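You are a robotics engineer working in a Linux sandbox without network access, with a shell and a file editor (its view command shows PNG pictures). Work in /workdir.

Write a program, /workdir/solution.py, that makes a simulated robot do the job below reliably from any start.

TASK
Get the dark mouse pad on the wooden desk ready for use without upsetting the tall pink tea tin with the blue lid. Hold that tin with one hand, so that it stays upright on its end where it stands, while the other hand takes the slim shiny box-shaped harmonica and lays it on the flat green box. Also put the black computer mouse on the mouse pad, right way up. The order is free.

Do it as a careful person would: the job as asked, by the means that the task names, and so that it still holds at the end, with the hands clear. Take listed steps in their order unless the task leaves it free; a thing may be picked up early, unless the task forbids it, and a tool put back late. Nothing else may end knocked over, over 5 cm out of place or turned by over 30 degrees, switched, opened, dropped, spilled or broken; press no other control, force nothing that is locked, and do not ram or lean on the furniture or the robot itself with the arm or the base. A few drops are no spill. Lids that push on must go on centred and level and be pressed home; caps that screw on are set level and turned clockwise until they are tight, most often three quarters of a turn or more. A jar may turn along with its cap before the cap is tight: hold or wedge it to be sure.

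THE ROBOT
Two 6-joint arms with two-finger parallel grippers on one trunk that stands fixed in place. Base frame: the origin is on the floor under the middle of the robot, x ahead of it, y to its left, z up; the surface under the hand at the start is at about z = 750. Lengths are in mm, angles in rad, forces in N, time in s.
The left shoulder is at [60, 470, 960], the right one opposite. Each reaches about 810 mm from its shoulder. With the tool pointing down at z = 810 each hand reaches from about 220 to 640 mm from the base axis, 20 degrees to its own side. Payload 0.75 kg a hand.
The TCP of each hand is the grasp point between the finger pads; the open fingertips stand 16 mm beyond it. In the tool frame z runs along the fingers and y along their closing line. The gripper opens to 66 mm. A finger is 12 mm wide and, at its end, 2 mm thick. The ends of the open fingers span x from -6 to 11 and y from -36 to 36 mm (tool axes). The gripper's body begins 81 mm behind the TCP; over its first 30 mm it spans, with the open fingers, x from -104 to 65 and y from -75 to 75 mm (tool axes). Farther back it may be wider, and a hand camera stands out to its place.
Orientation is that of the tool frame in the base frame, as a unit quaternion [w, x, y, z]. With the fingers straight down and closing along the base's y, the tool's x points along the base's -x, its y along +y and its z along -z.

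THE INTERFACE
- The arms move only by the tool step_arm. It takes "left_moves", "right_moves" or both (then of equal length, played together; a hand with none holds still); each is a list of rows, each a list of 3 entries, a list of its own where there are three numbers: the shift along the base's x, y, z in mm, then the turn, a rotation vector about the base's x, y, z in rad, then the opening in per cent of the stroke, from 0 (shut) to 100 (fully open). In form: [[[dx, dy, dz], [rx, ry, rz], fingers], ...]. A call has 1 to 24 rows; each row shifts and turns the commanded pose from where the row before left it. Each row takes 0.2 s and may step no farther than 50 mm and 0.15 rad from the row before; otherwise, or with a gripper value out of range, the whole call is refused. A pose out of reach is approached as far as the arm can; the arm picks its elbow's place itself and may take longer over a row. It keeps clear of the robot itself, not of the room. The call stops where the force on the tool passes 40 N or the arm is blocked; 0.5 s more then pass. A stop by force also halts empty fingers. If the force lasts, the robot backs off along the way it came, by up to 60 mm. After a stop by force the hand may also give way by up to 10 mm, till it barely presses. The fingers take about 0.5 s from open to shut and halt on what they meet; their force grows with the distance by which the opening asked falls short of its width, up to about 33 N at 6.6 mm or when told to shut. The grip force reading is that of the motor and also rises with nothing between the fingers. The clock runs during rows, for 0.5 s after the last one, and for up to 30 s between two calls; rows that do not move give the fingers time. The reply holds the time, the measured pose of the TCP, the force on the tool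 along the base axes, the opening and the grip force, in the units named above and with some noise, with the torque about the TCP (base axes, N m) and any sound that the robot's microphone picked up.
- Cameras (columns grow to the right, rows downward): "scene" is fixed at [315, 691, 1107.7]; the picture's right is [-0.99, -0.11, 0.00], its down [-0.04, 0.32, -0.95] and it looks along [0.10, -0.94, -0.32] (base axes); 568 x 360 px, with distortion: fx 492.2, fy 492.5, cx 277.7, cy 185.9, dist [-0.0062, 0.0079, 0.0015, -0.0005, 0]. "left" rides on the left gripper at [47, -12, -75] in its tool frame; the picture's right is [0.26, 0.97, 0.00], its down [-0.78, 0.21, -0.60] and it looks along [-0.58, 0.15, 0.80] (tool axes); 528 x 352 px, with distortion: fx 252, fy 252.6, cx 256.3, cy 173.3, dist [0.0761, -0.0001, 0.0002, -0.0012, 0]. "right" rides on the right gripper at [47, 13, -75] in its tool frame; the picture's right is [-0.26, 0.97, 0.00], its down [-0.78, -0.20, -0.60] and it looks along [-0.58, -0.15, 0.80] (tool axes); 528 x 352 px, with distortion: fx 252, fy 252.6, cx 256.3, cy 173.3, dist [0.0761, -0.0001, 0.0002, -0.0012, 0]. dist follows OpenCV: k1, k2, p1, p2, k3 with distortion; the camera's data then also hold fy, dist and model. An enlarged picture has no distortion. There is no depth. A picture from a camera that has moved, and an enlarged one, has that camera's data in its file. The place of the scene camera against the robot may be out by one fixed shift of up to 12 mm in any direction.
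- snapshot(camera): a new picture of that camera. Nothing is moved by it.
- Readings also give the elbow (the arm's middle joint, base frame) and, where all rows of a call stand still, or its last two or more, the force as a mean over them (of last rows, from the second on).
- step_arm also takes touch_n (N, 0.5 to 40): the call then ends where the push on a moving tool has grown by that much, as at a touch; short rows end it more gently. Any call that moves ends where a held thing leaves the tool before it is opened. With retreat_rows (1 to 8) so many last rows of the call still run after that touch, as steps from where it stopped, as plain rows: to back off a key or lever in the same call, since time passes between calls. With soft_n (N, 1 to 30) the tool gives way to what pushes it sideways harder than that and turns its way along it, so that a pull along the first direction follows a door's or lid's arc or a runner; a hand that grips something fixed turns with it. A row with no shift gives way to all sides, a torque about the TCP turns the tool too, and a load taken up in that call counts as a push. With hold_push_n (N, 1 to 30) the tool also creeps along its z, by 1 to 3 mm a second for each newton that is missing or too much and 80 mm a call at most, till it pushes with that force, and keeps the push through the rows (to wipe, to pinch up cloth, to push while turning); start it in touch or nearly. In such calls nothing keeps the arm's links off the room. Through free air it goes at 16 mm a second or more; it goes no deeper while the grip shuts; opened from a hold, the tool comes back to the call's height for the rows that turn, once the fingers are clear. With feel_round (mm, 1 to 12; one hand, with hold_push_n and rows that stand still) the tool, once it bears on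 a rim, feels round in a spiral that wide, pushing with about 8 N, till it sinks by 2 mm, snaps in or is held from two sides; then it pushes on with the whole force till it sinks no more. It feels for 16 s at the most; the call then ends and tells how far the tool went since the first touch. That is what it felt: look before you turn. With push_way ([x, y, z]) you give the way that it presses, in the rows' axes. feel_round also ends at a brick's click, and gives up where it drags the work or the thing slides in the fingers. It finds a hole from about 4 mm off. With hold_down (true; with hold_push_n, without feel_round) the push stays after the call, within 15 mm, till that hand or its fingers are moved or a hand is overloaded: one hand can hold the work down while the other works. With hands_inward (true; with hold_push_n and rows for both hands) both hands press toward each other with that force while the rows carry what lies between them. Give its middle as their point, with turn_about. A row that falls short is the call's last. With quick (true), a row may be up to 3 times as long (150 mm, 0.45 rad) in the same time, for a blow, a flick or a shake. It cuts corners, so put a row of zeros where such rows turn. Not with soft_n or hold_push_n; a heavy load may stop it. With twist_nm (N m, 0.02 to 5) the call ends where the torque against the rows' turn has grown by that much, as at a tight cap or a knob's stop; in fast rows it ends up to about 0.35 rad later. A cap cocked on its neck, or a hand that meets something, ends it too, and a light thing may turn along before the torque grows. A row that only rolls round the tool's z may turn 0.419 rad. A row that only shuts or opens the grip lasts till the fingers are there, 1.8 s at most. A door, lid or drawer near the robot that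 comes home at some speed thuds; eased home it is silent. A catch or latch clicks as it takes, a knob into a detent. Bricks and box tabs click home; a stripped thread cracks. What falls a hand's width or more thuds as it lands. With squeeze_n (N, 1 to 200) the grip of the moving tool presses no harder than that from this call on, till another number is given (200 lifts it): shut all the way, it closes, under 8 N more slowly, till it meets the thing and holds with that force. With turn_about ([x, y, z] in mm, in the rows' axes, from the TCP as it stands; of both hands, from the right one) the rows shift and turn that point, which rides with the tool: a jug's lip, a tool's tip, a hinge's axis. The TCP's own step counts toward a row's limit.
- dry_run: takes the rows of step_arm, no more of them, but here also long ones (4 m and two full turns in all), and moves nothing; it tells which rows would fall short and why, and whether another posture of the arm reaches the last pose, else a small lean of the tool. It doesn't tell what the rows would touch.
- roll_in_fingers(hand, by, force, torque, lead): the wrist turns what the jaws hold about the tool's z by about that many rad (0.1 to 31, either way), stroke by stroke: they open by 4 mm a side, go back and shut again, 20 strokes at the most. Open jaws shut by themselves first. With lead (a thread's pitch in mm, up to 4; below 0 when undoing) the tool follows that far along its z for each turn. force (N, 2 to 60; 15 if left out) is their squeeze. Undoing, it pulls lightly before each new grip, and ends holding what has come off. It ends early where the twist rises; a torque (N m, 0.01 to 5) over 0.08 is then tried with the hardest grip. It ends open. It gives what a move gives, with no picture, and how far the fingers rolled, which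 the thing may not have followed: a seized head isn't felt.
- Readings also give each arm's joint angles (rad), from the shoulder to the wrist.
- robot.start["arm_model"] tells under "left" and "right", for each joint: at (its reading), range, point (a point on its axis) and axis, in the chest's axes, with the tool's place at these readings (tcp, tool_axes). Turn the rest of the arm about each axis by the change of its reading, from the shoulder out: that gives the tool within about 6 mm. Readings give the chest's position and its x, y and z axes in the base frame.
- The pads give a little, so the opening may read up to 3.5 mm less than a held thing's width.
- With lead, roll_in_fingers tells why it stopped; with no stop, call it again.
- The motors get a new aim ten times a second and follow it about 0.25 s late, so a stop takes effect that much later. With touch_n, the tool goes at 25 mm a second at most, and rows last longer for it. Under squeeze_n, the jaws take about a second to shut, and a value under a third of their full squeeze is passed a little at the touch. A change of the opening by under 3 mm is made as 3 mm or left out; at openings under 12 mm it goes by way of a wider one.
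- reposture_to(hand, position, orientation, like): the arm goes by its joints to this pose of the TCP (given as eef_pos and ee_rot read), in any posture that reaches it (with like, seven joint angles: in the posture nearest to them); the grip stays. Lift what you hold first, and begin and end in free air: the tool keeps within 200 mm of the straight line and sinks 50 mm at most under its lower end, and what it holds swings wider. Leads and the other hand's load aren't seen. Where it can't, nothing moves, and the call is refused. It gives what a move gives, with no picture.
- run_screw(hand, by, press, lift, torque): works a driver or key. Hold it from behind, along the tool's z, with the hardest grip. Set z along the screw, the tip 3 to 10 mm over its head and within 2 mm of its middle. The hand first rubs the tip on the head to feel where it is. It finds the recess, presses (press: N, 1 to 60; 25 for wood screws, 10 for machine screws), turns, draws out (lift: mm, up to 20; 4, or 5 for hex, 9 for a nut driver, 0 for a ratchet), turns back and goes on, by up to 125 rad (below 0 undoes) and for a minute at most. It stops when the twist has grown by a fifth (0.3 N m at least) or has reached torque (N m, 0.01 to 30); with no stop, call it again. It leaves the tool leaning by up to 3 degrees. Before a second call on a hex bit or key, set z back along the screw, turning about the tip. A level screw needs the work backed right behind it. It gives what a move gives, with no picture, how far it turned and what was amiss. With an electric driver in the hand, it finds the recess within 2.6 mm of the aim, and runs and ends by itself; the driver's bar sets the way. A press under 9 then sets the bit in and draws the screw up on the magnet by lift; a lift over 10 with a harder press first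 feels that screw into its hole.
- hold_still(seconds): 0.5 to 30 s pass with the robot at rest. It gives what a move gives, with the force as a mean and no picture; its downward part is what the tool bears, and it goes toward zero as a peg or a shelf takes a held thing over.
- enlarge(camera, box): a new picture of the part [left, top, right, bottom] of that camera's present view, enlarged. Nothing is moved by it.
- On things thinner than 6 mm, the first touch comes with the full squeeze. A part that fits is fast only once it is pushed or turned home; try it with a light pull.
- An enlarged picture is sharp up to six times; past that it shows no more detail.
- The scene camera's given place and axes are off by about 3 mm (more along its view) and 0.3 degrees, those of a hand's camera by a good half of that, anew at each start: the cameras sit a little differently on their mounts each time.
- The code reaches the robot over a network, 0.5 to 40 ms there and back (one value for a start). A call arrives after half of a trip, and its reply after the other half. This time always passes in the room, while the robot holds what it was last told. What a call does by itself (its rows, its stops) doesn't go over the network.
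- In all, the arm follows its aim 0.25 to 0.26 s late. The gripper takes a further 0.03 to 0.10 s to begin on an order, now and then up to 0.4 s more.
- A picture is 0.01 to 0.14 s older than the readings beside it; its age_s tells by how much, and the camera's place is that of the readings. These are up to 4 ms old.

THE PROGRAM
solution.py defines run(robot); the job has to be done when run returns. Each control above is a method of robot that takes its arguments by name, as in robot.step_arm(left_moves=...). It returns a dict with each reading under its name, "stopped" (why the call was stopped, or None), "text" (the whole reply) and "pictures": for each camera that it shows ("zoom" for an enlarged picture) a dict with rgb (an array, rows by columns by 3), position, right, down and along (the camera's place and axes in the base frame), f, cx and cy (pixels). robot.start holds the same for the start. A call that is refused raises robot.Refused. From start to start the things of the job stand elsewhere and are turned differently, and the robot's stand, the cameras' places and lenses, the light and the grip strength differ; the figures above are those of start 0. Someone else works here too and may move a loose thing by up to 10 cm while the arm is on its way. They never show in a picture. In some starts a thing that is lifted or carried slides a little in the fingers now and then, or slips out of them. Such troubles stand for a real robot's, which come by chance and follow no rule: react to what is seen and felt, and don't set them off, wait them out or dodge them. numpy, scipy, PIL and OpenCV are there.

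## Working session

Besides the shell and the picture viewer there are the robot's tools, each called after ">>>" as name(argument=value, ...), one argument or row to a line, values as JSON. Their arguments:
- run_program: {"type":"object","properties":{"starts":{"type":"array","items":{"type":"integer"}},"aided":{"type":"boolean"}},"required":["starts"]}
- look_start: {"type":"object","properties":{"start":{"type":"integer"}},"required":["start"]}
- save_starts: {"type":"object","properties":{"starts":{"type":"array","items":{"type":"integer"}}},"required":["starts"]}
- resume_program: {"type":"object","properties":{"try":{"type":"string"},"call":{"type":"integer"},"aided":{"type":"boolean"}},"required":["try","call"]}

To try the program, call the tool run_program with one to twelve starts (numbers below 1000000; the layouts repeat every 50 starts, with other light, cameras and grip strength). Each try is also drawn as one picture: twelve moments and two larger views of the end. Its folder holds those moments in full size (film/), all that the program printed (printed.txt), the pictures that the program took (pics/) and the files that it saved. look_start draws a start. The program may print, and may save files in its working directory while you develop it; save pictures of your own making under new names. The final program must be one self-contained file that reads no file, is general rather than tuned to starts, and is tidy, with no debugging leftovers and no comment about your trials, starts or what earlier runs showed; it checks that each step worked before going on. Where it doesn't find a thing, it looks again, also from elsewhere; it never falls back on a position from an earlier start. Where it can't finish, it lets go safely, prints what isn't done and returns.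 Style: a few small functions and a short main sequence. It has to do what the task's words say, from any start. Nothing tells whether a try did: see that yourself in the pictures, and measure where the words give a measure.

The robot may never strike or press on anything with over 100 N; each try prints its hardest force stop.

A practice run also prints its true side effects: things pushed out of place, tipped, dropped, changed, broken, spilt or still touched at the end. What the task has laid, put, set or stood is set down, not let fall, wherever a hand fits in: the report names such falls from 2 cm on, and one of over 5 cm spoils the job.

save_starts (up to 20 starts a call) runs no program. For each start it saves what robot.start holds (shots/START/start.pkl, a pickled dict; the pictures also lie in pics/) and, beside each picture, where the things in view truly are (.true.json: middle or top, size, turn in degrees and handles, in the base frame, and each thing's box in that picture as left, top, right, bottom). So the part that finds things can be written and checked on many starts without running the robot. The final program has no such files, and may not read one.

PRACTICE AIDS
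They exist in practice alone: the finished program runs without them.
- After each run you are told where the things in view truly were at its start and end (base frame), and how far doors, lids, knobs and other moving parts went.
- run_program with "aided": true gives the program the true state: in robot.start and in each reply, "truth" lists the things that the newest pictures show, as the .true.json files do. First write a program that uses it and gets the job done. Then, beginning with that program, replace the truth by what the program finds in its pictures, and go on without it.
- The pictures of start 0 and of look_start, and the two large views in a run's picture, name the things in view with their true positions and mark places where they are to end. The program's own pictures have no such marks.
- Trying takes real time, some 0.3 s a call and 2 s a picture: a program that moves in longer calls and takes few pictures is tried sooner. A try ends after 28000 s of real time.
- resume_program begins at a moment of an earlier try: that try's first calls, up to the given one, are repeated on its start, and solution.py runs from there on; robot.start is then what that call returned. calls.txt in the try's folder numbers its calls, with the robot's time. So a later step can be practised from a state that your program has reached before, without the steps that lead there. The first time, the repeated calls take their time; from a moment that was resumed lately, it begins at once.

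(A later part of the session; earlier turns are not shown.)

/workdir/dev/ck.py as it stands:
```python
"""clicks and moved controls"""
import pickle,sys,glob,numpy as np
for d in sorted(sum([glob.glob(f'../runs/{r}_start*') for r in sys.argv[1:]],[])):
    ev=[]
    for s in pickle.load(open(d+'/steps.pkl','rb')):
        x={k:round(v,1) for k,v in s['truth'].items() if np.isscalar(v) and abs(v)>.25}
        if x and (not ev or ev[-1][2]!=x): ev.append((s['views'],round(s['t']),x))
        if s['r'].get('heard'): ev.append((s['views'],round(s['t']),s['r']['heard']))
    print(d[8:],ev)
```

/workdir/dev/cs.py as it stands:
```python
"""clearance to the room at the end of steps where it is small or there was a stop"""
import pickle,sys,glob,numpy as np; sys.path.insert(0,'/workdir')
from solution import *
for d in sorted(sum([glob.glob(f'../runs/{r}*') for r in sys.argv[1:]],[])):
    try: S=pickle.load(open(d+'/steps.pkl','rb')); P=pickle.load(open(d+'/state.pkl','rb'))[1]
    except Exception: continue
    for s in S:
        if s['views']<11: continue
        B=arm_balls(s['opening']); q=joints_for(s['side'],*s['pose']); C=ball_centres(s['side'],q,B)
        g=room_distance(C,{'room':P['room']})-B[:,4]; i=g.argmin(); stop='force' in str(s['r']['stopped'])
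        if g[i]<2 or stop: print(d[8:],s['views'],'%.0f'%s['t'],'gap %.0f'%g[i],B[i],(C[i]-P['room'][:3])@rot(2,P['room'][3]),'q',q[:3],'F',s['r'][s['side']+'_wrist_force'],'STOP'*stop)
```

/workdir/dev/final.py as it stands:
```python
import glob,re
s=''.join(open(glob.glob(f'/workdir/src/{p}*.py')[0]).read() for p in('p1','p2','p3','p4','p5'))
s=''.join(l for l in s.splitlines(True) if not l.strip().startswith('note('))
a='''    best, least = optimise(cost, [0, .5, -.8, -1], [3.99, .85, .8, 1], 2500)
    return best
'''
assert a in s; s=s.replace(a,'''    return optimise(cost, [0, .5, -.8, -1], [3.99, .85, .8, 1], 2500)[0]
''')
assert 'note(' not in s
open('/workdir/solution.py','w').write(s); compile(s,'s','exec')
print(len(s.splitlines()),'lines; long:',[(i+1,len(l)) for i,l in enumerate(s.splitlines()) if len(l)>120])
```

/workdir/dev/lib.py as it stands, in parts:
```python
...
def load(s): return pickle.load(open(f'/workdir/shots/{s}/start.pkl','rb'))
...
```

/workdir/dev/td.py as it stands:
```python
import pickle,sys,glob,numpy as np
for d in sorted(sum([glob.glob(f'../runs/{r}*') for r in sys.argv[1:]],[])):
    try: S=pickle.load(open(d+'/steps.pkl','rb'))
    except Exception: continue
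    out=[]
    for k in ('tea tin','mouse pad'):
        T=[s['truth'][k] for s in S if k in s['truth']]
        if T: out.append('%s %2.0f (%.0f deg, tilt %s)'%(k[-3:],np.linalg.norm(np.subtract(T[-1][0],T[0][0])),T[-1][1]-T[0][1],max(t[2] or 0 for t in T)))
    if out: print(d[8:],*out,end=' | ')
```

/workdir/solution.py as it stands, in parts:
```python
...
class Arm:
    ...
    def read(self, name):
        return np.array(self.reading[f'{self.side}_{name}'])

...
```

```bash
cd /workdir/runs; for r in 048_start104 048_start129 048_start148; do echo "== $r"; cat $r/printed.txt | tail -3; grep -E "grasp |shove|STOP|carry|awkward" $r/notes.txt | cut -c1-150; done; cd ../dev; export OMP_NUM_THREADS=1 OPENBLAS_NUM_THREADS=1; python ck.py 048; python cs.py 048 | tail; python td.py 048
```

```text
== 048_start104
[11] awkward 0.67
[12] grasp harmonica 0.00 0.68
[12] carry [ -0.05   0.16  -0.9  -14.74  31.44   0.     0.17  -0.07] 0.67
[12] carry [-0.18  0.15 -0.87 -2.61 -3.19  0.35  0.27  0.21] 0.48
[13] carry [-0.26  0.22 -0.9   7.   -0.09  0.    0.08 -0.02] 0.29
[16] grasp mouse 0.57 1.83
[16] carry [-0.44 -0.72  1.06 -0.74 20.36  0.    0.06 -0.03] 1.19
[16] carry [-0.65 -0.68  1.21 -1.81 -0.15  0.    0.18  0.15] 1.40
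[17] carry [-0.54 -0.66  1.09 10.16 -7.    0.    0.06  0.12] 1.06
== 048_start129
[11] awkward 16.49
[11] shove (38, 54, array([-1.24,  0.48, -2.17,  9.59,  9.89])) 4.89
[12] awkward 18.46
[12] shove (38, 54, array([-1.46,  0.58, -3.47,  9.86,  7.93])) 5.52
[14] awkward 3.98
[15] grasp harmonica 0.00 4.38
[15] carry [ 0.23  0.33 -0.69 43.53  7.96  0.   -0.06 -0.2 ] 1.19
[15] carry [-0.37 -0.3  -0.67  1.47 -2.12  0.62  0.   -0.08] 1.49
[16] STOP right 336.80 stopped in row 6 (right hand): the held thing left the tool; the commanded pose is now the measured  [15.3 15.4 -1.6] [ 0.8   1
[16] carry [-0.36  0.54 -0.71 34.31 -8.85  9.07 -0.01 -0.1 ] 2.47
[21] grasp mouse 0.62 8.84
[21] shove (-42, 38, array([-0.83,  0.61,  1.83, 13.58,  9.07])) 4.32
[24] grasp mouse 0.58 1.85
[24] carry [  0.93  -1.     0.39 -33.87 -74.75   6.89  -0.49  -0.16] 8.46
[24] carry [  1.    -1.     0.47   9.67 -41.99  22.68  -0.54   0.3 ] 11.57
[25] carry [  0.95  -1.     0.41 -16.74   5.26   6.99  -0.21  -0.03] 7.77
== 048_start148
[11] awkward 0.59
[12] grasp harmonica 0.10 0.58
[12] carry [-0.44  0.   -2.38  6.93  5.22  0.   -0.17  0.09] 1.15
[12] carry [  0.14  -0.72  -0.49 -56.1  107.75  13.66   0.47   0.09] 149.54
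[13] carry [-0.19  0.24 -2.38 -2.64  7.7   0.   -0.02  0.04] 1.03
[16] grasp mouse 0.71 810.84
[16] shove (-14, 54, array([-0.38,  0.88, -0.09, 29.  ,  7.26])) 57.03
[19] grasp mouse 0.72 374.59
[19] shove (-42, -54, array([-0.75,  0.71,  0.38, 19.72,  5.91])) 29.73
[21] grasp mouse 0.70 559.20
[21] shove (-42, -54, array([-0.39,  0.8 ,  2.11, 20.54,  5.65])) 13.13
[24] grasp mouse 0.68 334.38
[24] shove (-42, -22, array([-0.14,  1.02,  0.1 , 21.  ,  4.01])) 18.86
[29] grasp mouse 0.74 4556.60
[29] shove (42, 54, array([ 0.22,  0.89,  0.67, 16.54,  9.87])) 49.26
[33] grasp mouse 0.69 9.20
[33] shove None 6.07
[33] carry [-0.44 -0.45  0.89  0.36  4.25  0.    0.12 -0.14] 0.49
[33] carry [-0.3  -0.41  0.84  0.12  2.92  0.    0.02 -0.02] 0.26
[34] carry [-0.32 -0.38  0.89  0.11 -2.81  0.    0.17  0.08] 0.56
048_start104 []
048_start129 []
048_start148 [(30, 592, {'second mouse button': 1.2}), (30, 592, 'click, click, click'), (30, 593, {'second mouse button': 1.2})]
048_start148 16 250 gap 2 [  1. 140.   0.   0.  25.] [-181.56 -316.52  262.19] q [0.75 1.08 0.75] F [-14.0, -12.9, 2.5] 
048_start148 18 259 gap -0 [  1. 140.   0.   0.  25.] [-184.8  -319.45  261.81] q [0.75 1.06 0.83] F [-19.1, -17.5, 4.2] 
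048_start148 18 265 gap 2 [  1. 110.   0.   0.  25.] [-201.93 -333.3   236.79] q [0.75 1.16 0.77] F [-1.8, -0.8, 5.3] 
048_start148 18 266 gap 1 [  1. 110.   0.   0.  25.] [-201.29 -332.71  233.51] q [0.75 1.17 0.75] F [-22.3, -20.7, 6.6] 
048_start148 18 267 gap 1 [  1. 110.   0.   0.  25.] [-200.78 -332.26  235.88] q [0.75 1.17 0.73] F [-12.2, -12.8, 2.8] 
048_start148 18 269 gap 1 [  1. 110.   0.   0.  25.] [-200.47 -331.97  233.78] q [0.75 1.18 0.73] F [22.6, 22.6, -8.3] 
048_start104 tin  8 (0 deg, tilt 3) pad  3 (0 deg, tilt 0) | 048_start129 tin 14 (0 deg, tilt 3) pad  5 (0 deg, tilt 0) | 048_start148 tin  1 (2 deg, tilt 1) pad  5 (1 deg, tilt 0) | 
```

View /workdir/runs/048_start148/film.png

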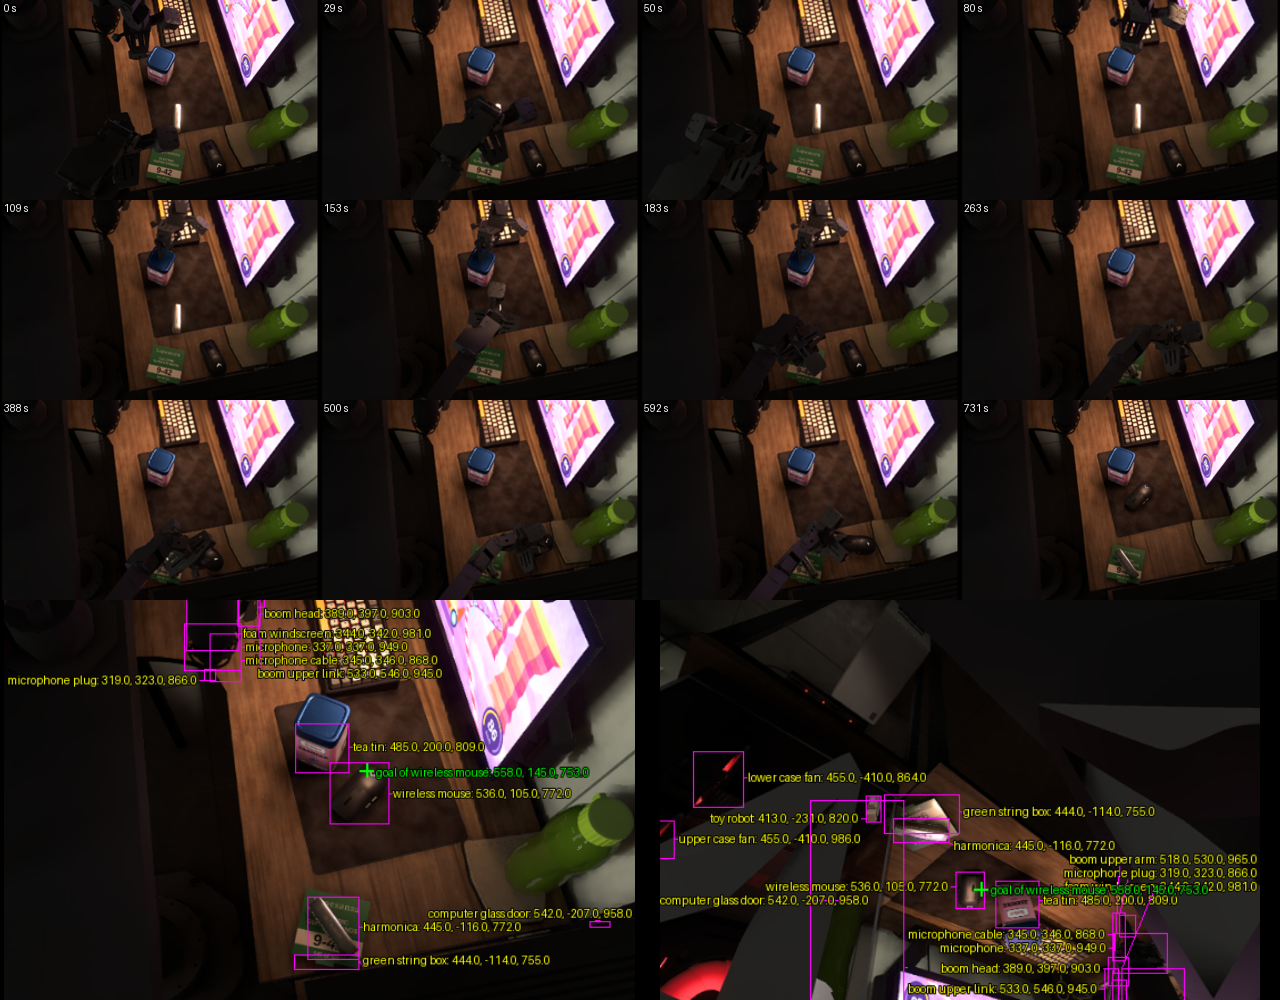

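```bash
cd /workdir/dev; export OMP_NUM_THREADS=1 OPENBLAS_NUM_THREADS=1; python - <<'EOF'
import pickle,numpy as np
np.set_printoptions(precision=2,suppress=True,linewidth=200)
S=pickle.load(open('../runs/048_start148/steps.pkl','rb'))
for s in S:
    if s['t']>255 and s['views']>=16 and s['side']=='right' and s['pose'][1][2]<860:
        T=s['truth']; print(s['views'],'%.0f'%s['t'],s['n'],'open',s['opening'],'p',s['pose'][1],'z',s['pose'][0][:,2],'F',s['r']['right_wrist_force'],T.get('wireless mouse'),{k:v for k,v in T.items() if not isinstance(v,tuple)},s['r'].get('sound',''))
EOF
sed -n '/^\[16\]/,$p' ../runs/048_start148/notes.txt | grep -E "close|search" | cut -c1-150
```

```text
18 259 14 open 0 p [ 623.5  -132.89  831.3 ] z [ 0.7  -0.27 -0.66] F [-19.1, -17.5, 4.2] ([596.0, -124.0, 769.0], 10.0, 0) {} 
18 260 6 open 0 p [ 630.57 -131.28  837.93] z [ 0.72 -0.29 -0.63] F [-14.1, -14.6, 2.9] ([596.0, -124.0, 769.0], 10.0, 0) {} 
18 261 3 open 0 p [ 630.57 -131.28  837.93] z [ 0.72 -0.29 -0.63] F [-13.0, -12.4, 2.8] ([596.0, -124.0, 769.0], 10.0, 0) {} 
18 262 3 open 0 p [ 629.39 -130.28  831.11] z [ 0.71 -0.29 -0.64] F [2.6, 3.2, 4.9] ([596.0, -124.0, 769.0], 10.0, 0) {} 
18 265 8 open 0 p [ 626.68 -132.73  792.61] z [ 0.71 -0.29 -0.64] F [-1.8, -0.8, 5.3] ([596.0, -124.0, 769.0], 10.0, 0) {} 
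18 266 6 open 0 p [ 627.84 -130.92  789.79] z [ 0.71 -0.28 -0.64] F [-22.3, -20.7, 6.6] ([596.0, -124.0, 769.0], 10.0, 0) {} 
18 267 3 open 0 p [ 629.92 -128.87  796.15] z [ 0.72 -0.28 -0.64] F [-12.2, -12.8, 2.8] ([596.0, -124.0, 769.0], 10.0, 0) {} 
18 269 6 open 0 p [ 629.79 -128.82  793.66] z [ 0.71 -0.28 -0.64] F [22.6, 22.6, -8.3] ([596.0, -124.0, 769.0], 10.0, 0) {} 
18 282 58 open 0 p [ 577.22 -139.1   792.06] z [ 0.72 -0.28 -0.63] F [-13.9, -14.5, 9.2] ([553.0, -124.0, 769.0], -5.0, 0) {} 
18 283 2 open 0 p [ 577.1  -139.22  791.46] z [ 0.72 -0.29 -0.63] F [-13.8, -11.9, 9.5] ([553.0, -124.0, 769.0], -5.0, 0) {} 
18 284 3 open 0 p [ 577.49 -138.81  792.09] z [ 0.72 -0.28 -0.63] F [-11.8, -11.6, 8.7] ([553.0, -124.0, 769.0], -5.0, 0) {} 
18 287 11 open 0 p [ 578.08 -137.13  835.77] z [ 0.72 -0.28 -0.64] F [8.8, 8.8, -9.0] ([552.0, -124.0, 769.0], -5.0, 0) {} 
19 327 19 open 0 p [ 507.07 -155.55  830.11] z [ 0.45 -0.43 -0.78] F [3.3, 6.2, 3.9] ([552.0, -124.0, 769.0], -5.0, 0) {} 
20 328 3 open 0 p [ 506.69 -155.97  829.57] z [ 0.45 -0.43 -0.78] F [3.0, 5.7, 4.8] ([552.0, -124.0, 769.0], -5.0, 0) {} 
20 330 4 open 0 p [ 507.52 -158.32  814.71] z [ 0.47 -0.45 -0.76] F [-7.1, -10.3, 4.4] ([552.0, -124.0, 769.0], -5.0, 0) {} 
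20 331 5 open 0 p [ 506.91 -152.89  815.71] z [ 0.48 -0.44 -0.76] F [-13.3, -17.2, 2.3] ([552.0, -124.0, 769.0], -5.0, 0) {} 
20 333 7 open 0 p [ 506.86 -152.18  786.21] z [ 0.47 -0.44 -0.76] F [-14.6, -15.0, 5.8] ([552.0, -124.0, 769.0], -5.0, 0) {} 
20 334 3 open 0 p [ 510.11 -151.28  784.65] z [ 0.48 -0.44 -0.76] F [-6.5, -5.0, 4.3] ([552.0, -124.0, 769.0], -5.0, 0) {} 
20 336 6 open 0 p [ 509.52 -152.61  785.45] z [ 0.47 -0.44 -0.76] F [6.4, 7.2, -7.6] ([552.0, -124.0, 769.0], -5.0, 0) {} 
20 337 2 open 0 p [ 508.47 -153.51  783.46] z [ 0.47 -0.44 -0.76] F [15.8, 19.3, -7.4] ([552.0, -124.0, 769.0], -5.0, 0) {} 
20 348 48 open 0 p [ 564.75 -157.85  779.49] z [ 0.47 -0.45 -0.76] F [23.6, 22.8, -8.4] ([582.0, -110.0, 769.0], 31.0, 0) {} 
20 348 2 open 0 p [ 564.56 -158.03  779.21] z [ 0.47 -0.45 -0.76] F [21.5, 22.3, -8.2] ([582.0, -110.0, 769.0], 31.0, 0) {} 
20 350 3 open 0 p [ 564.82 -157.78  780.37] z [ 0.47 -0.45 -0.76] F [20.4, 20.0, -8.3] ([582.0, -110.0, 769.0], 31.0, 0) {} 
20 351 7 open 0 p [ 564.87 -157.44  823.29] z [ 0.47 -0.45 -0.76] F [-3.0, -4.1, -8.2] ([582.0, -110.0, 769.0], 31.0, 0) {} 
21 390 28 open 0 p [ 556.11 -154.6   822.37] z [ 0.62 -0.27 -0.73] F [3.2, 5.2, 4.7] ([582.0, -110.0, 769.0], 31.0, 0) {} 
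23 400 20 open 0 p [ 555.21 -154.4   822.56] z [ 0.67 -0.26 -0.7 ] F [3.0, 5.2, 3.5] ([582.0, -110.0, 769.0], 31.0, 0) {} 
23 401 3 open 0 p [ 555.91 -155.44  822.45] z [ 0.67 -0.26 -0.7 ] F [3.0, 4.6, 4.3] ([582.0, -110.0, 769.0], 31.0, 0) {} 
23 403 3 open 0 p [ 557.25 -155.04  809.22] z [ 0.66 -0.27 -0.7 ] F [-14.7, -13.6, 3.6] ([582.0, -110.0, 769.0], 31.0, 0) {} 
23 404 3 open 0 p [ 561.89 -152.67  817.14] z [ 0.66 -0.27 -0.7 ] F [-12.8, -11.8, 0.7] ([582.0, -110.0, 769.0], 31.0, 0) {} 
23 405 3 open 0 p [ 563.09 -153.76  817.71] z [ 0.66 -0.27 -0.69] F [9.4, 13.5, -2.5] ([582.0, -110.0, 769.0], 31.0, 0) {} 
23 406 3 open 0 p [ 561.45 -155.62  813.47] z [ 0.67 -0.26 -0.7 ] F [14.9, 17.8, -7.7] ([582.0, -110.0, 769.0], 31.0, 0) {} 
23 409 11 open 0 p [ 557.37 -160.51  773.56] z [ 0.65 -0.29 -0.7 ] F [-12.3, -12.0, 5.7] ([582.0, -110.0, 769.0], 31.0, 0) {} 
23 411 10 open 0 p [ 560.48 -153.15  777.18] z [ 0.67 -0.26 -0.7 ] F [-12.7, -16.1, 5.2] ([582.0, -110.0, 769.0], 31.0, 0) {} 
23 426 67 open 0 p [ 609.09 -122.25  777.95] z [ 0.66 -0.27 -0.7 ] F [23.6, 24.3, -9.7] ([609.0, -78.0, 769.0], 60.0, 0) {} 
23 427 2 open 0 p [ 609.35 -122.    779.22] z [ 0.66 -0.27 -0.7 ] F [23.1, 23.1, -9.0] ([609.0, -78.0, 769.0], 60.0, 0) {} 
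23 428 3 open 0 p [ 609.   -122.34  778.55] z [ 0.66 -0.27 -0.7 ] F [20.3, 20.9, -8.0] ([609.0, -78.0, 769.0], 60.0, 0) {} 
23 430 8 open 0 p [ 609.64 -121.01  823.82] z [ 0.66 -0.27 -0.7 ] F [2.0, 0.6, -7.4] ([609.0, -78.0, 769.0], 60.0, 0) {} 
24 475 45 open 0 p [ 610.21 -123.68  829.34] z [ 0.83 -0.16 -0.54] F [3.3, 6.0, 4.2] ([609.0, -78.0, 769.0], 60.0, 0) {} 
26 487 22 open 0 p [ 611.15 -121.18  829.47] z [ 0.83 -0.1  -0.55] F [3.1, 4.7, 3.8] ([609.0, -78.0, 769.0], 60.0, 0) {} 
26 488 3 open 0 p [ 610.96 -120.96  829.05] z [ 0.83 -0.1  -0.56] F [2.5, 4.1, 4.8] ([609.0, -78.0, 769.0], 60.0, 0) {} 
26 490 6 open 0 p [ 612.84 -126.52  813.21] z [ 0.84 -0.12 -0.53] F [-15.7, -13.3, 7.2] ([609.0, -78.0, 769.0], 60.0, 0) {} 
26 491 4 open 0 p [ 616.24 -124.05  817.07] z [ 0.84 -0.12 -0.52] F [-15.3, -15.2, 6.5] ([609.0, -78.0, 769.0], 60.0, 0) {} 
26 494 9 open 0 p [ 615.68 -128.79  784.26] z [ 0.84 -0.13 -0.52] F [-14.5, -12.9, 8.3] ([609.0, -78.0, 769.0], 60.0, 0) {} 
26 495 5 open 0 p [ 617.38 -125.31  783.91] z [ 0.85 -0.12 -0.52] F [-13.7, -16.2, 6.7] ([609.0, -78.0, 769.0], 60.0, 0) {} 
26 503 36 open 0 p [ 634.09 -106.11  783.69] z [ 0.84 -0.12 -0.52] F [20.4, 19.6, -11.9] ([624.0, -64.0, 769.0], 59.0, 0) {} 
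26 504 2 open 0 p [ 634.09 -106.11  783.69] z [ 0.84 -0.12 -0.52] F [18.6, 18.9, -11.0] ([624.0, -64.0, 769.0], 59.0, 0) {} 
26 505 3 open 0 p [ 633.43 -104.89  784.66] z [ 0.84 -0.12 -0.52] F [13.3, 12.1, -9.3] ([624.0, -64.0, 769.0], 59.0, 0) {} 
26 508 10 open 0 p [ 634.05 -101.42  834.29] z [ 0.85 -0.11 -0.52] F [15.6, 14.4, -9.0] ([624.0, -64.0, 769.0], 59.0, 0) {} 
29 562 20 open 66.0 p [599.79 -15.29 818.12] z [ 0.74  0.18 -0.65] F [2.0, 4.6, 5.0] ([624.0, -64.0, 769.0], 59.0, 0) {} 
29 564 6 open 66.0 p [602.46 -12.86 817.78] z [ 0.75  0.17 -0.64] F [-17.8, -22.9, 4.3] ([624.0, -64.0, 769.0], 59.0, 0) {} 
30 568 3 open 0 p [602.82 -11.95 819.24] z [ 0.76  0.17 -0.63] F [-12.1, -15.9, 5.5] ([624.0, -64.0, 769.0], 59.0, 0) {} 
30 569 3 open 0 p [602.95 -11.63 812.54] z [ 0.75  0.17 -0.63] F [-17.6, -20.9, 5.3] ([624.0, -64.0, 769.0], 59.0, 0) {} 
30 572 10 open 0 p [601.86 -10.3  781.48] z [ 0.76  0.17 -0.63] F [-9.9, -13.1, 6.4] ([624.0, -64.0, 769.0], 59.0, 0) {} 
30 592 94 open 0 p [575.84 -54.79 788.95] z [ 0.76  0.19 -0.62] F [-12.7, -14.9, 9.6] ([623.0, -84.0, 769.0], 75.0, 0) {'second mouse button': 1.2} 
30 593 2 open 0 p [575.6  -55.03 787.63] z [ 0.76  0.19 -0.62] F [-11.4, -12.7, 9.3] ([623.0, -84.0, 769.0], 74.0, 0) {'second mouse button': 1.2} 
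30 594 3 open 0 p [576.01 -54.61 788.39] z [ 0.76  0.19 -0.62] F [-10.8, -12.9, 8.8] ([623.0, -84.0, 769.0], 74.0, 0) {'second mouse button': 1.2} 
30 598 16 open 0 p [578.66 -54.29 833.97] z [ 0.76  0.18 -0.62] F [2.3, 1.5, -8.3] ([623.0, -84.0, 769.0], 74.0, 0) {} 
33 651 24 open 66.0 p [523.12 -68.71 801.99] z [ 0.69 -0.17 -0.71] F [3.4, 3.9, 4.5] ([623.0, -84.0, 769.0], 74.0, 0) {} 
34 655 16 open 66.0 p [579.97 -74.76 794.66] z [ 0.68 -0.15 -0.71] F [-18.8, -21.8, 5.7] ([623.0, -84.0, 769.0], 74.0, 0) {} 
34 656 5 open 66.0 p [586.27 -73.21 808.68] z [ 0.69 -0.16 -0.7 ] F [-8.5, -10.1, -3.4] ([623.0, -84.0, 769.0], 74.0, 0) {} 
34 658 4 open 66.0 p [584.63 -78.73 800.4 ] z [ 0.68 -0.17 -0.71] F [21.6, 26.3, -8.0] ([623.0, -84.0, 769.0], 74.0, 0) {} 
34 660 8 open 66.0 p [583.53 -79.52 791.21] z [ 0.69 -0.16 -0.71] F [-7.2, -7.3, 4.2] ([623.0, -84.0, 769.0], 74.0, 0) {} 
34 661 4 open 66.0 p [584.85 -76.73 788.09] z [ 0.68 -0.16 -0.71] F [-19.6, -22.8, 5.5] ([623.0, -84.0, 769.0], 74.0, 0) {} 
34 663 5 open 66.0 p [587.17 -75.71 794.86] z [ 0.69 -0.16 -0.71] F [-10.1, -14.6, -1.9] ([623.0, -84.0, 769.0], 74.0, 0) {} 
34 664 4 open 66.0 p [586.31 -76.02 791.82] z [ 0.69 -0.16 -0.71] F [20.9, 24.4, -8.2] ([623.0, -84.0, 769.0], 74.0, 0) {} 
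34 667 12 open 66.0 p [581.47 -78.67 768.88] z [ 0.68 -0.17 -0.72] F [-17.8, -20.8, 7.3] ([623.0, -84.0, 769.0], 74.0, 0) {} 
34 671 17 open 66.0 p [584.43 -71.72 775.41] z [ 0.69 -0.15 -0.7 ] F [-19.7, -23.3, 5.6] ([623.0, -84.0, 769.0], 74.0, 0) {} 
34 674 12 open 66.0 p [586.12 -72.54 778.07] z [ 0.69 -0.16 -0.71] F [13.4, 16.7, -7.9] ([623.0, -84.0, 769.0], 74.0, 0) {} 
34 675 5 open 66.0 p [584.99 -73.9  774.2 ] z [ 0.69 -0.16 -0.71] F [20.2, 24.7, -9.9] ([623.0, -84.0, 769.0], 74.0, 0) {} 
34 679 15 open 66.0 p [583.12 -77.32 767.95] z [ 0.68 -0.17 -0.71] F [-20.0, -21.6, 10.8] ([623.0, -84.0, 769.0], 74.0, 0) {} 
34 680 3 open 0 p [582.92 -78.25 766.88] z [ 0.68 -0.17 -0.71] F [-15.8, -17.1, 11.0] ([624.0, -86.0, 769.0], 76.0, 0) {} 
34 686 12 open 0 p [585.44 -74.81 800.2 ] z [ 0.69 -0.16 -0.71] F [12.4, 14.2, -9.9] ([630.0, -84.0, 787.0], 76.0, 20) {} 
34 691 20 open 0 p [541.13 -10.85 802.07] z [ 0.67  0.2  -0.72] F [14.3, 19.4, -9.8] ([584.0, 4.0, 790.0], 111.0, 20) {} 
34 696 21 open 0 p [499.38  74.79 792.11] z [ 0.56  0.4  -0.72] F [-11.2, -17.7, 5.4] ([535.0, 101.0, 784.0], 127.0, 13) {} 
34 699 12 open 0 p [503.19  83.36 785.57] z [ 0.58  0.43 -0.69] F [-14.5, -25.0, 6.2] ([540.0, 109.0, 781.0], 127.0, 9) {} 
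34 701 10 open 0 p [501.61  80.08 773.11] z [ 0.58  0.42 -0.7 ] F [-6.0, -9.4, 9.4] ([535.0, 105.0, 773.0], 126.0, 1) {} 
34 702 2 open 0 p [501.75  80.1  773.18] z [ 0.57  0.42 -0.7 ] F [-8.2, -12.9, 3.9] ([536.0, 105.0, 773.0], 127.0, 1) {} 
34 703 3 open 66.0 p [502.52  79.81 773.63] z [ 0.57  0.42 -0.7 ] F [-5.9, -12.9, 4.1] ([536.0, 105.0, 772.0], 127.0, 0) {} 
34 706 13 open 66.0 p [504.57  83.65 826.42] z [ 0.58  0.43 -0.7 ] F [3.2, 4.2, -7.9] ([536.0, 105.0, 772.0], 127.0, 0) {} 
[16] close tin [-1.01 -1.49  0.    0.01] [-0.83 -1.21] 0.83 0.51
[17] close mouse [0. 0. 0. 0.] [0. 0.] 0 0.04
[18] close mouse [-0.09 -0.18  0.   -0.01] [-0.09 -0.18] 0.79 1.00
[19] close mouse [ 5.24 -2.5   0.    0.05] [ 4.14 -1.65] 0.81 1.00
[20] close mouse [ 0.92  1.17  0.   -0.01] [0.43 1.14] 0.74 0.54
[21] close mouse [2.31 0.6  0.   0.05] [1.68 0.7 ] 0.84 1.00
[22] close mouse [0. 0. 0. 0.] [0. 0.] 0 0.00
[23] close mouse [0.65 0.86 0.   0.01] [0.58 0.84] 0.80 1.00
[24] close mouse [12.22  5.73  0.   -0.07] [10.65  5.29] 0.72 1.00
[25] close mouse [0. 0. 0. 0.] [0. 0.] 0 0.00
[26] close mouse [ 2.68 -1.59  0.   -0.01] [ 1.86 -1.17] 0.71 1.00
[27] close mouse [11.12  2.61  0.   -0.24] [8.5  3.64] 0.70 1.00
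[29] search mouse [620.69 -65.57 750.     2.59] [0.72, 0.57]
[30] close mouse [-2.24  1.47  0.   -0.01] [-0.66  1.09] 0.53 0.24
[31] close mouse [ 2.16  9.26  0.   -0.28] [2.35 9.2 ] 0.76 1.00
[33] search mouse [620.43 -85.65 750.     2.85] [0.77, 0.61, 0.5, 0.48, 0.63, 0.48]
[34] close mouse [0.66 1.06 0.   0.  ] [0.39 1.14] 0.62 1.00
[34] closed 52.4 21.4 -6.10
[35] close pad [3.18 5.17 0.   0.04] [2.35 4.24] 0.87 0.57
[36] close mouse [ 0.3  -1.83  0.   -0.02] [ 0.41 -1.75] 0.58 1.00
[37] close box [0.15 0.46 0.   0.01] [0.17 0.43] 0.91 0.99
[38] close harmonica [ 1.75 -0.32  0.    0.04] [ 1.68 -0.22] 0.86 1.00
```

```bash
cd /workdir/dev; export OMP_NUM_THREADS=1 OPENBLAS_NUM_THREADS=1; cat pe4.py; for r in 042 043 044 047 048; do python pe4.py $r; done 2>&1 | cut -c1-190
```

```text
"""rear pushes of the mouse: how the hand leans against the mouse's axis, and the turn got"""
import pickle,sys,glob,re,numpy as np; sys.path.insert(0,'/workdir')
from solution import *
for d in sorted(sum([glob.glob(f'../runs/{r}_start*') for r in sys.argv[1:]],[])):
    try: S=pickle.load(open(d+'/steps.pkl','rb')); st=pickle.load(open(d+'/state.pkl','rb'))[0]
    except Exception: continue
    L=open(d+'/notes.txt').read().splitlines(); name=None
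    for i,l in enumerate(L):
        if ' grasp ' in l: name=l.split()[2]
        if 'awkward' in l: name='harmonica'
        m=re.match(r'\[(\d+)\] shove \((-?\d+), (-?\d+), array\(\[(.*)\]\)\) (.*)',l)
        if not m or name!='mouse': continue
        v,along,travel=map(int,m.groups()[:3]); w=np.array([float(x) for x in m.group(4).split(',')])
        if along>-30: continue
        nxt=[int(x[1:x.index(']')]) for x in L[i+1:] if ' grasp ' in x or 'awkward' in x]; e=nxt[0] if nxt else len(st)-1
        P=[(a,b) for a,b in zip(S,S[1:]) if v<=b['views']<=e and b['opening']==0 and b['n']>5 and (b['pose'][1]+b['pose'][0]@FINGERTIP)[2]<790 and length(b['shift'][:2])>15]
        if not P or e>=len(st): continue
        a,b=P[0]
        before,after=st[b['views']-1][0][name],st[e][0][name]; exp=pushed(name,before,along,travel)
        R=aimed(*w[:3]); oh=overhang(R,np.sign(travel)*rot(2,(before[3]+exp[3])/2)[:,1])
        da=(after[3]-before[3]+np.pi)%(2*np.pi)-np.pi
        F=rot(2,before[3]); run=-R[:,2]@F/-R[2,2]; run[1]*=np.sign(travel)
        tips=[x['pose'][1]+x['pose'][0]@FINGERTIP for x in (a,b)]
        t0=(tips[0]-before[:3])@F; t1=(tips[1]-after[:3])@rot(2,after[3]); y=R[:,1]@F; y*=np.sign(y[0])
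        print(d[8:].ljust(13),'%4d %4d oh %5.2f h %4.1f'%(along,travel,oh,w[3]),'hand toward front %5.2f ahead %5.2f'%tuple(run[:2]),'close-axis x %.2f'%y[0],'tip0',t0.round(),'tip1',t1.round(),'ratio %5.2f'%(da/(exp[3]-before[3])))
042_start46    -42  110 oh  1.06 h 21.0 hand toward front  0.54 ahead  1.00 close-axis x 0.85 tip0 [-46. -42.  21.] tip1 [-42. -25.  27.] ratio  0.53
042_start46    -42   38 oh  0.82 h 12.0 hand toward front -0.26 ahead  0.45 close-axis x 0.96 tip0 [-38. -51.  13.] tip1 [-34. -46.  13.] ratio  0.77
042_start48    -42   70 oh  1.01 h 21.0 hand toward front -0.11 ahead  1.16 close-axis x 0.98 tip0 [-44. -42.  21.] tip1 [-36. -29.  27.] ratio  0.64
042_start96    -42   90 oh  1.04 h 19.6 hand toward front  0.47 ahead  1.01 close-axis x 0.89 tip0 [-46. -45.  20.] tip1 [-42. -25.  26.] ratio  0.48
042_start96    -42   90 oh  0.85 h 18.8 hand toward front -0.25 ahead  0.64 close-axis x 0.93 tip0 [-36. -49.  20.] tip1 [-25. -39.  20.] ratio  0.92
042_start98    -42   22 oh  1.00 h 21.0 hand toward front -0.00 ahead  1.01 close-axis x 1.00 tip0 [-43. -37.  19.] tip1 [-42. -31.  24.] ratio  0.55
042_start98    -42   38 oh  0.99 h 21.0 hand toward front -0.25 ahead  0.98 close-axis x 0.98 tip0 [-41. -38.  22.] tip1 [-36. -32.  24.] ratio  0.67
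042_start98    -42   38 oh  0.84 h 12.5 hand toward front -0.52 ahead  0.51 close-axis x 0.90 tip0 [-28. -57.  12.] tip1 [-32. -40.  16.] ratio  0.67
043_start34    -42  -70 oh  1.16 h 20.6 hand toward front -0.11 ahead  1.36 close-axis x 1.00 tip0 [-43.  46.  21.] tip1 [-34.  39.  21.] ratio  0.92
043_start34    -42  -22 oh  0.78 h 14.2 hand toward front -0.50 ahead  0.37 close-axis x 0.87 tip0 [-35.  42.  14.] tip1 [-37.  41.  14.] ratio  0.97
043_start46    -42   38 oh  0.95 h 20.7 hand toward front -0.22 ahead  0.68 close-axis x 0.98 tip0 [-39. -41.  21.] tip1 [-37. -42.  21.] ratio  0.44
043_start46    -42   22 oh  0.73 h  8.5 hand toward front -0.37 ahead  0.32 close-axis x 0.92 tip0 [-37. -49.   9.] tip1 [-32. -46.  10.] ratio  0.92
043_start48    -42  -70 oh  0.16 h 21.0 hand toward front  0.46 ahead -0.71 close-axis x 0.16 tip0 [-41.  32.  20.] tip1 [-38.  36.  19.] ratio  1.11
043_start48    -42  -38 oh  0.35 h 20.7 hand toward front  0.92 ahead -0.50 close-axis x 0.69 tip0 [-43.  33.  22.] tip1 [-42.  37.  17.] ratio  0.76
043_start48    -42  -38 oh  0.52 h 20.9 hand toward front  1.39 ahead -0.70 close-axis x 0.05 tip0 [-44.  28.  22.] tip1 [-34.  37.  22.] ratio  0.94
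044_start120   -42  -90 oh  0.90 h 20.9 hand toward front  0.03 ahead  0.91 close-axis x 0.96 tip0 [-40.  38.  21.] tip1 [-27.  39.  23.] ratio  0.88
044_start63    -42  -70 oh  0.87 h 19.9 hand toward front  0.04 ahead  0.82 close-axis x 0.96 tip0 [-43.  42.  22.] tip1 [-41.  31.  21.] ratio  0.98
044_start68    -42   38 oh  0.95 h 21.0 hand toward front -0.34 ahead  1.02 close-axis x 0.97 tip0 [-42. -41.  21.] tip1 [-36. -32.  24.] ratio  0.76
044_start68    -42   22 oh  0.84 h 15.3 hand toward front -0.48 ahead  0.50 close-axis x 0.91 tip0 [-37. -47.  15.] tip1 [-32. -43.  19.] ratio  1.10
044_start85    -42  -90 oh  0.96 h 20.9 hand toward front  0.18 ahead  0.63 close-axis x 0.90 tip0 [-43.  42.  19.] tip1 [-36.  41.  22.] ratio  0.24
044_start99    -42 -110 oh  0.97 h 21.0 hand toward front  0.50 ahead  0.79 close-axis x 0.81 tip0 [-44.  40.  21.] tip1 [-46.  31.  22.] ratio  0.05
047_start271948  -42  -70 oh  0.02 h 20.9 hand toward front  0.40 ahead -0.80 close-axis x 0.32 tip0 [-40.  32.  21.] tip1 [-43.  36.  18.] ratio  1.10
047_start271948  -42  -38 oh  0.34 h 12.8 hand toward front  0.95 ahead -0.59 close-axis x 0.73 tip0 [-39.  39.  15.] tip1 [-42.  42.   9.] ratio  0.56
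047_start271948  -42  -22 oh  0.38 h 20.8 hand toward front  1.23 ahead -0.66 close-axis x 0.02 tip0 [-44.  37.  21.] tip1 [-41.  34.  21.] ratio  0.39
047_start271948  -42  -22 oh  0.24 h 20.8 hand toward front  1.66 ahead -1.05 close-axis x 0.04 tip0 [-43.  31.  24.] tip1 [-42.  28.  24.] ratio  0.03
048_start129   -42   38 oh  0.86 h 13.6 hand toward front -0.46 ahead  0.52 close-axis x 0.92 tip0 [-34. -49.  13.] tip1 [-34. -42.  14.] ratio  0.87
048_start148   -42  -54 oh -0.01 h 19.7 hand toward front  0.52 ahead -0.68 close-axis x 0.75 tip0 [-41.  32.  20.] tip1 [-44.  36.  16.] ratio  1.07
048_start148   -42  -54 oh  0.36 h 20.5 hand toward front  0.81 ahead -0.64 close-axis x 0.17 tip0 [-41.  29.  19.] tip1 [-41.  36.  20.] ratio  0.90
048_start148   -42  -22 oh  0.36 h 21.0 hand toward front  1.50 ahead -0.64 close-axis x 0.50 tip0 [-46.  30.  21.] tip1 [-43.  24.  21.] ratio -0.04
```

```bash
cd /workdir/dev; export OMP_NUM_THREADS=1 OPENBLAS_NUM_THREADS=1; timeout 300 python pc.py "48,(609,-78,2.62),[(42,38),(42,54),(42,22),(-42,-38),(-42,-22),(-42,-54),(-14,38),(-14,22)]" | cut -c1-220; timeout 300 python pc.py "48,(582,-110,2.11),[(42,38),(42,54),(42,70),(42,90),(-42,-54),(-42,-70),(-42,-90)]" | cut -c1-220;  timeout 300 python pc.py "48,(552,-124,1.48),[(-42,-54),(-42,-70),(-42,-90),(-42,-110),(42,-54),(42,-70),(42,-90),(-42,54),(-42,70)]" | cut -c1-220
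```

```text
pitch 0.7457600949885056
   42 38 free [-1. -1. -1. -2.] 35 [ 0.07  0.69  3.83 16.86  9.69] room [35. 34. 31. 29. 29.] 1.0 things [59. 15. 13. 13. 13.] q3 0.69 oh 0.81 -> [606.93 -99.49   3.02] 7 (2.3 0.5 s)
   42 54 free [-1. -1. -2. -4.] 28 [ 0.07  0.77  0.73 16.18  9.78] room [43. 42. 40. 37. 28.] 1.0 things [62. 26. 13. 10.  9.] q3 0.72 oh 0.64 -> [ 608.66 -108.67    3.19] 21 (2.2 0.5 s)
   42 22 free [-1. -1. -1. -1.] 44 [ 0.08  0.67 -2.45 16.97  9.75] room [33. 32. 30. 29. 28.] 1.0 things [61. 17. 15. 15. 15.] q3 0.68 oh 0.83 -> [606.75 -90.29   2.85] 4 (2.3 0.4 s)
   -42 -38 free [-1. -4. -6. -6.] 45 [-0.03  1.02  2.17 13.63  4.56] room [-2. -2.  2.  3. -0.] 1.0 things [31.  4.  9. 11. 22.] q3 0.87 oh 0.51 -> [611.07 -56.51   3.02] 9 (2.3 0.5 s)
   -42 -22 free [-1. -3. -4. -6.] 3 [-0.15  0.99  2.18 21.    6.08] room [ 9.  8.  9. 10. 12.] 1.0 things [40. 10. 11. 12. 13.] q3 0.86 oh 0.55 -> [611.25 -65.71   2.85] 10 (2.4 0.5 s)
   -42 -54 free [-1. -5. -6. -5.] 128 [ 0.04  1.1   2.09 21.    9.63] room [-4. -4.  1.  3. 10.] 1.0 things [33.  2.  9. 10.  8.] q3 0.86 oh 0.51 -> [609.34 -47.33   3.19] 3 (2.3 0.4 s)
   -14 38 free [-1.  5. 12. 23.] 14 [ 0.05  0.92  0.61 29.    3.03] room [13. 14.  9.  6.  5.] 1.0 things [65. 32. 24. 16.  9.] q3 0.76 oh 1.01 -> [ 587.08 -105.18    2.4 ] 203 (2.3 0.5 s)
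   -14 22 free [-1.  2.  6. 12.] 12 [ 0.06  0.93  0.62 28.97  4.36] room [13. 14. 10.  8.  6.] 1.0 things [65. 32. 25. 21. 16.] q3 0.76 oh 0.97 -> [597.06 -94.31   2.49] 326 (2.2 0.4 s)
pitch 0.7457600949885056
   42 38 free [25. 19. 14. 12.] 58 [-0.03  0.56  3.49 16.61  9.73] room [17. 17. 20. 23. 26.] 1.0 things [72. 28. 28. 27. 22.] q3 0.65 oh 0.86 -> [ 569.7  -127.74    2.51] 3 (2.4 0.4 s)
   42 54 free [25. 16. 12. 12.] 51 [-0.05  0.57  3.48 16.94  9.82] room [19. 18. 23. 27. 26.] 1.0 things [71. 27. 27. 26. 12.] q3 0.65 oh 0.86 -> [ 566.73 -136.6     2.68] 8 (2.2 0.5 s)
   42 70 free [25. 15. 12. 14.] 48 [-0.03  0.59 -3.11 16.8   9.94] room [20. 19. 26. 29. 17.] 4.0 things [71. 32. 29. 17.  8.] q3 0.65 oh 0.92 -> [ 565.2  -146.04    2.85] 15 (2.3 0.5 s)
   42 90 free [25. 13. 12. 10.] 45 [ 0.04  0.59  0.88 16.75  9.77] room [16. 15. 22. 24.  8.] 2.0 things [77. 34. 27. 10.  8.] q3 0.66 oh 0.54 -> [ 565.44 -158.37    3.07] 212 (2.3 0.5 s)
   -42 -54 free [25. 24. 16.  9.] 3 [-0.38  0.86  2.09 16.    5.28] room [ 8.  8. 16.  8. 10.] 1.0 things [44. 10. 13. 17. 14.] q3 0.79 oh 0.45 -> [597.27 -83.4    2.68] 15 (2.3 0.5 s)
   -42 -70 free [25. 22. 13.  6.] 77 [-0.31  0.88  2.14 11.82  4.37] room [ 2.  2. 11.  9.  9.] 4.0 things [35.  3.  5. 12. 16.] q3 0.77 oh 0.49 -> [598.8  -73.96   2.85] 5 (2.3 0.5 s)
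   -42 -90 free [25. 19.  9.  5.] 217 [-0.21  0.95  2.17 16.39  3.54] room [-2. -2. 10.  6. 15.] 4.0 things [31. -0.  3. 12. 13.] q3 0.71 oh 0.53 -> [598.56 -61.63   3.07] 3 (2.4 0.5 s)
pitch 0.7457600949885056
   -42 -54 free [13. 17. 20. 25.] 1 [-0.74  0.68  2.08 15.41  8.54] room [25. 25. 21. 18. 10.] 1.0 things [49. 10. 16. 20. 26.] q3 0.81 oh 0.08 -> [ 580.01 -111.5     2.05] 630 (2.4 0.5 s)
   -42 -70 free [13. 18. 22. 24.] 1 [-0.64  0.73  2.15 15.84 11.15] room [23. 23. 17. 17.  9.] 1.0 things [48.  9. 16. 21. 21.] q3 0.80 oh 0.05 -> [ 586.81 -104.78    2.22] 3157 (2.3 0.5 s)
   -42 -90 free [13. 19. 25. 16.] 3 [-0.54  0.74  2.23 14.3   7.02] room [14. 14.  8. 11.  7.] 1.0 things [47.  8. 17. 13. 20.] q3 0.73 oh 0.06 -> [593.88 -94.68   2.44] 935 (2.3 0.5 s)
   -42 -110 free [13. 20. 25.  8.] 26 [-0.38  0.87  2.11 20.71  5.9 ] room [ 9.  9.  4. 11. 11.] 4.0 things [46.  5. 10.  8. 16.] q3 0.79 oh 0.07 -> [599.1  -82.94   2.65] 15 (2.2 0.5 s)
   42 -54 free [13. 17. 13.  8.] 2 [-0.15  0.56  0.53 17.    9.95] room [48. 48. 33. 23.  9.] 1.0 things [40.  8. 23. 32. 32.] q3 0.81 oh -0.02 -> [ 577.3  -141.35    0.91] 509 (2.2 0.5 s)
   42 -70 free [13. 16. 11.  3.] 2 [-0.25  0.59 -2.71 17.   10.  ] room [58. 58. 40. 27.  8.] 1.0 things [40.  8. 22. 29. 28.] q3 0.78 oh -0.13 -> [ 582.76 -149.19    0.74] 514 (2.2 0.5 s)
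   42 -90 free [13. 15.  8. -4.] 4 [-0.28  0.71  0.5  16.42  9.79] room [68. 68. 49. 32.  7.] 1.0 things [39.  7. 22. 18. 23.] q3 0.74 oh -0.16 -> [ 587.89 -160.4     0.52] 475 (2.2 0.5 s)
   -42 54 free [ 13.   9.   1. -15.] 32 [-0.81  0.71  2.53 20.94  5.41] room [ 5.  5.  9. 12. 20.] 1.0 things [53. 10. 13. 18. 10.] q3 0.71 oh 1.05 -> [ 526.7  -106.65    0.91] 156 (2.2 0.4 s)
   -42 70 free [ 13.   7.  -6. -23.] 37 [-0.8   0.69  2.35 20.93  4.31] room [ 3.  3. 13. 18. 32.] 1.0 things [56. 15. 20. 21.  7.] q3 0.70 oh 1.08 -> [521.24 -98.81   0.74] 75 (2.3 0.5 s)
```

```bash
cd /workdir; python dev/final.py; cp solution.py old/final_c.py; python -m pyflakes solution.py 2>&1 | head; grep -nE "note|pickle|open\(|truth|LOG" solution.py; cd dev; export OMP_NUM_THREADS=1 OPENBLAS_NUM_THREADS=1; python - <<'EOF'
import ast,re
s=open('/workdir/solution.py').read(); t=ast.parse(s)
names=[n.name for n in ast.walk(t) if isinstance(n,(ast.FunctionDef,ast.ClassDef))]+[x.id for n in t.body if isinstance(n,ast.Assign) for y in n.targets for x in ast.walk(y) if isinstance(x,ast.Name)]
print('used once:',[n for n in names if len(re.findall(r'\b'+n+r'\b',s))<2])
for f in ast.walk(t):
    if isinstance(f,ast.FunctionDef):
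        st={n.id for n in ast.walk(f) if isinstance(n,ast.Name) and isinstance(n.ctx,ast.Store)}; ld={n.id for n in ast.walk(f) if isinstance(n,ast.Name) and isinstance(n.ctx,ast.Load)}
        if st-ld-{'_'}: print(f.name,st-ld)
EOF
```

```text
1222 lines; long: []
python3.13: No module named pyflakes
used once: []
candidates {'_', 'layer'}
```

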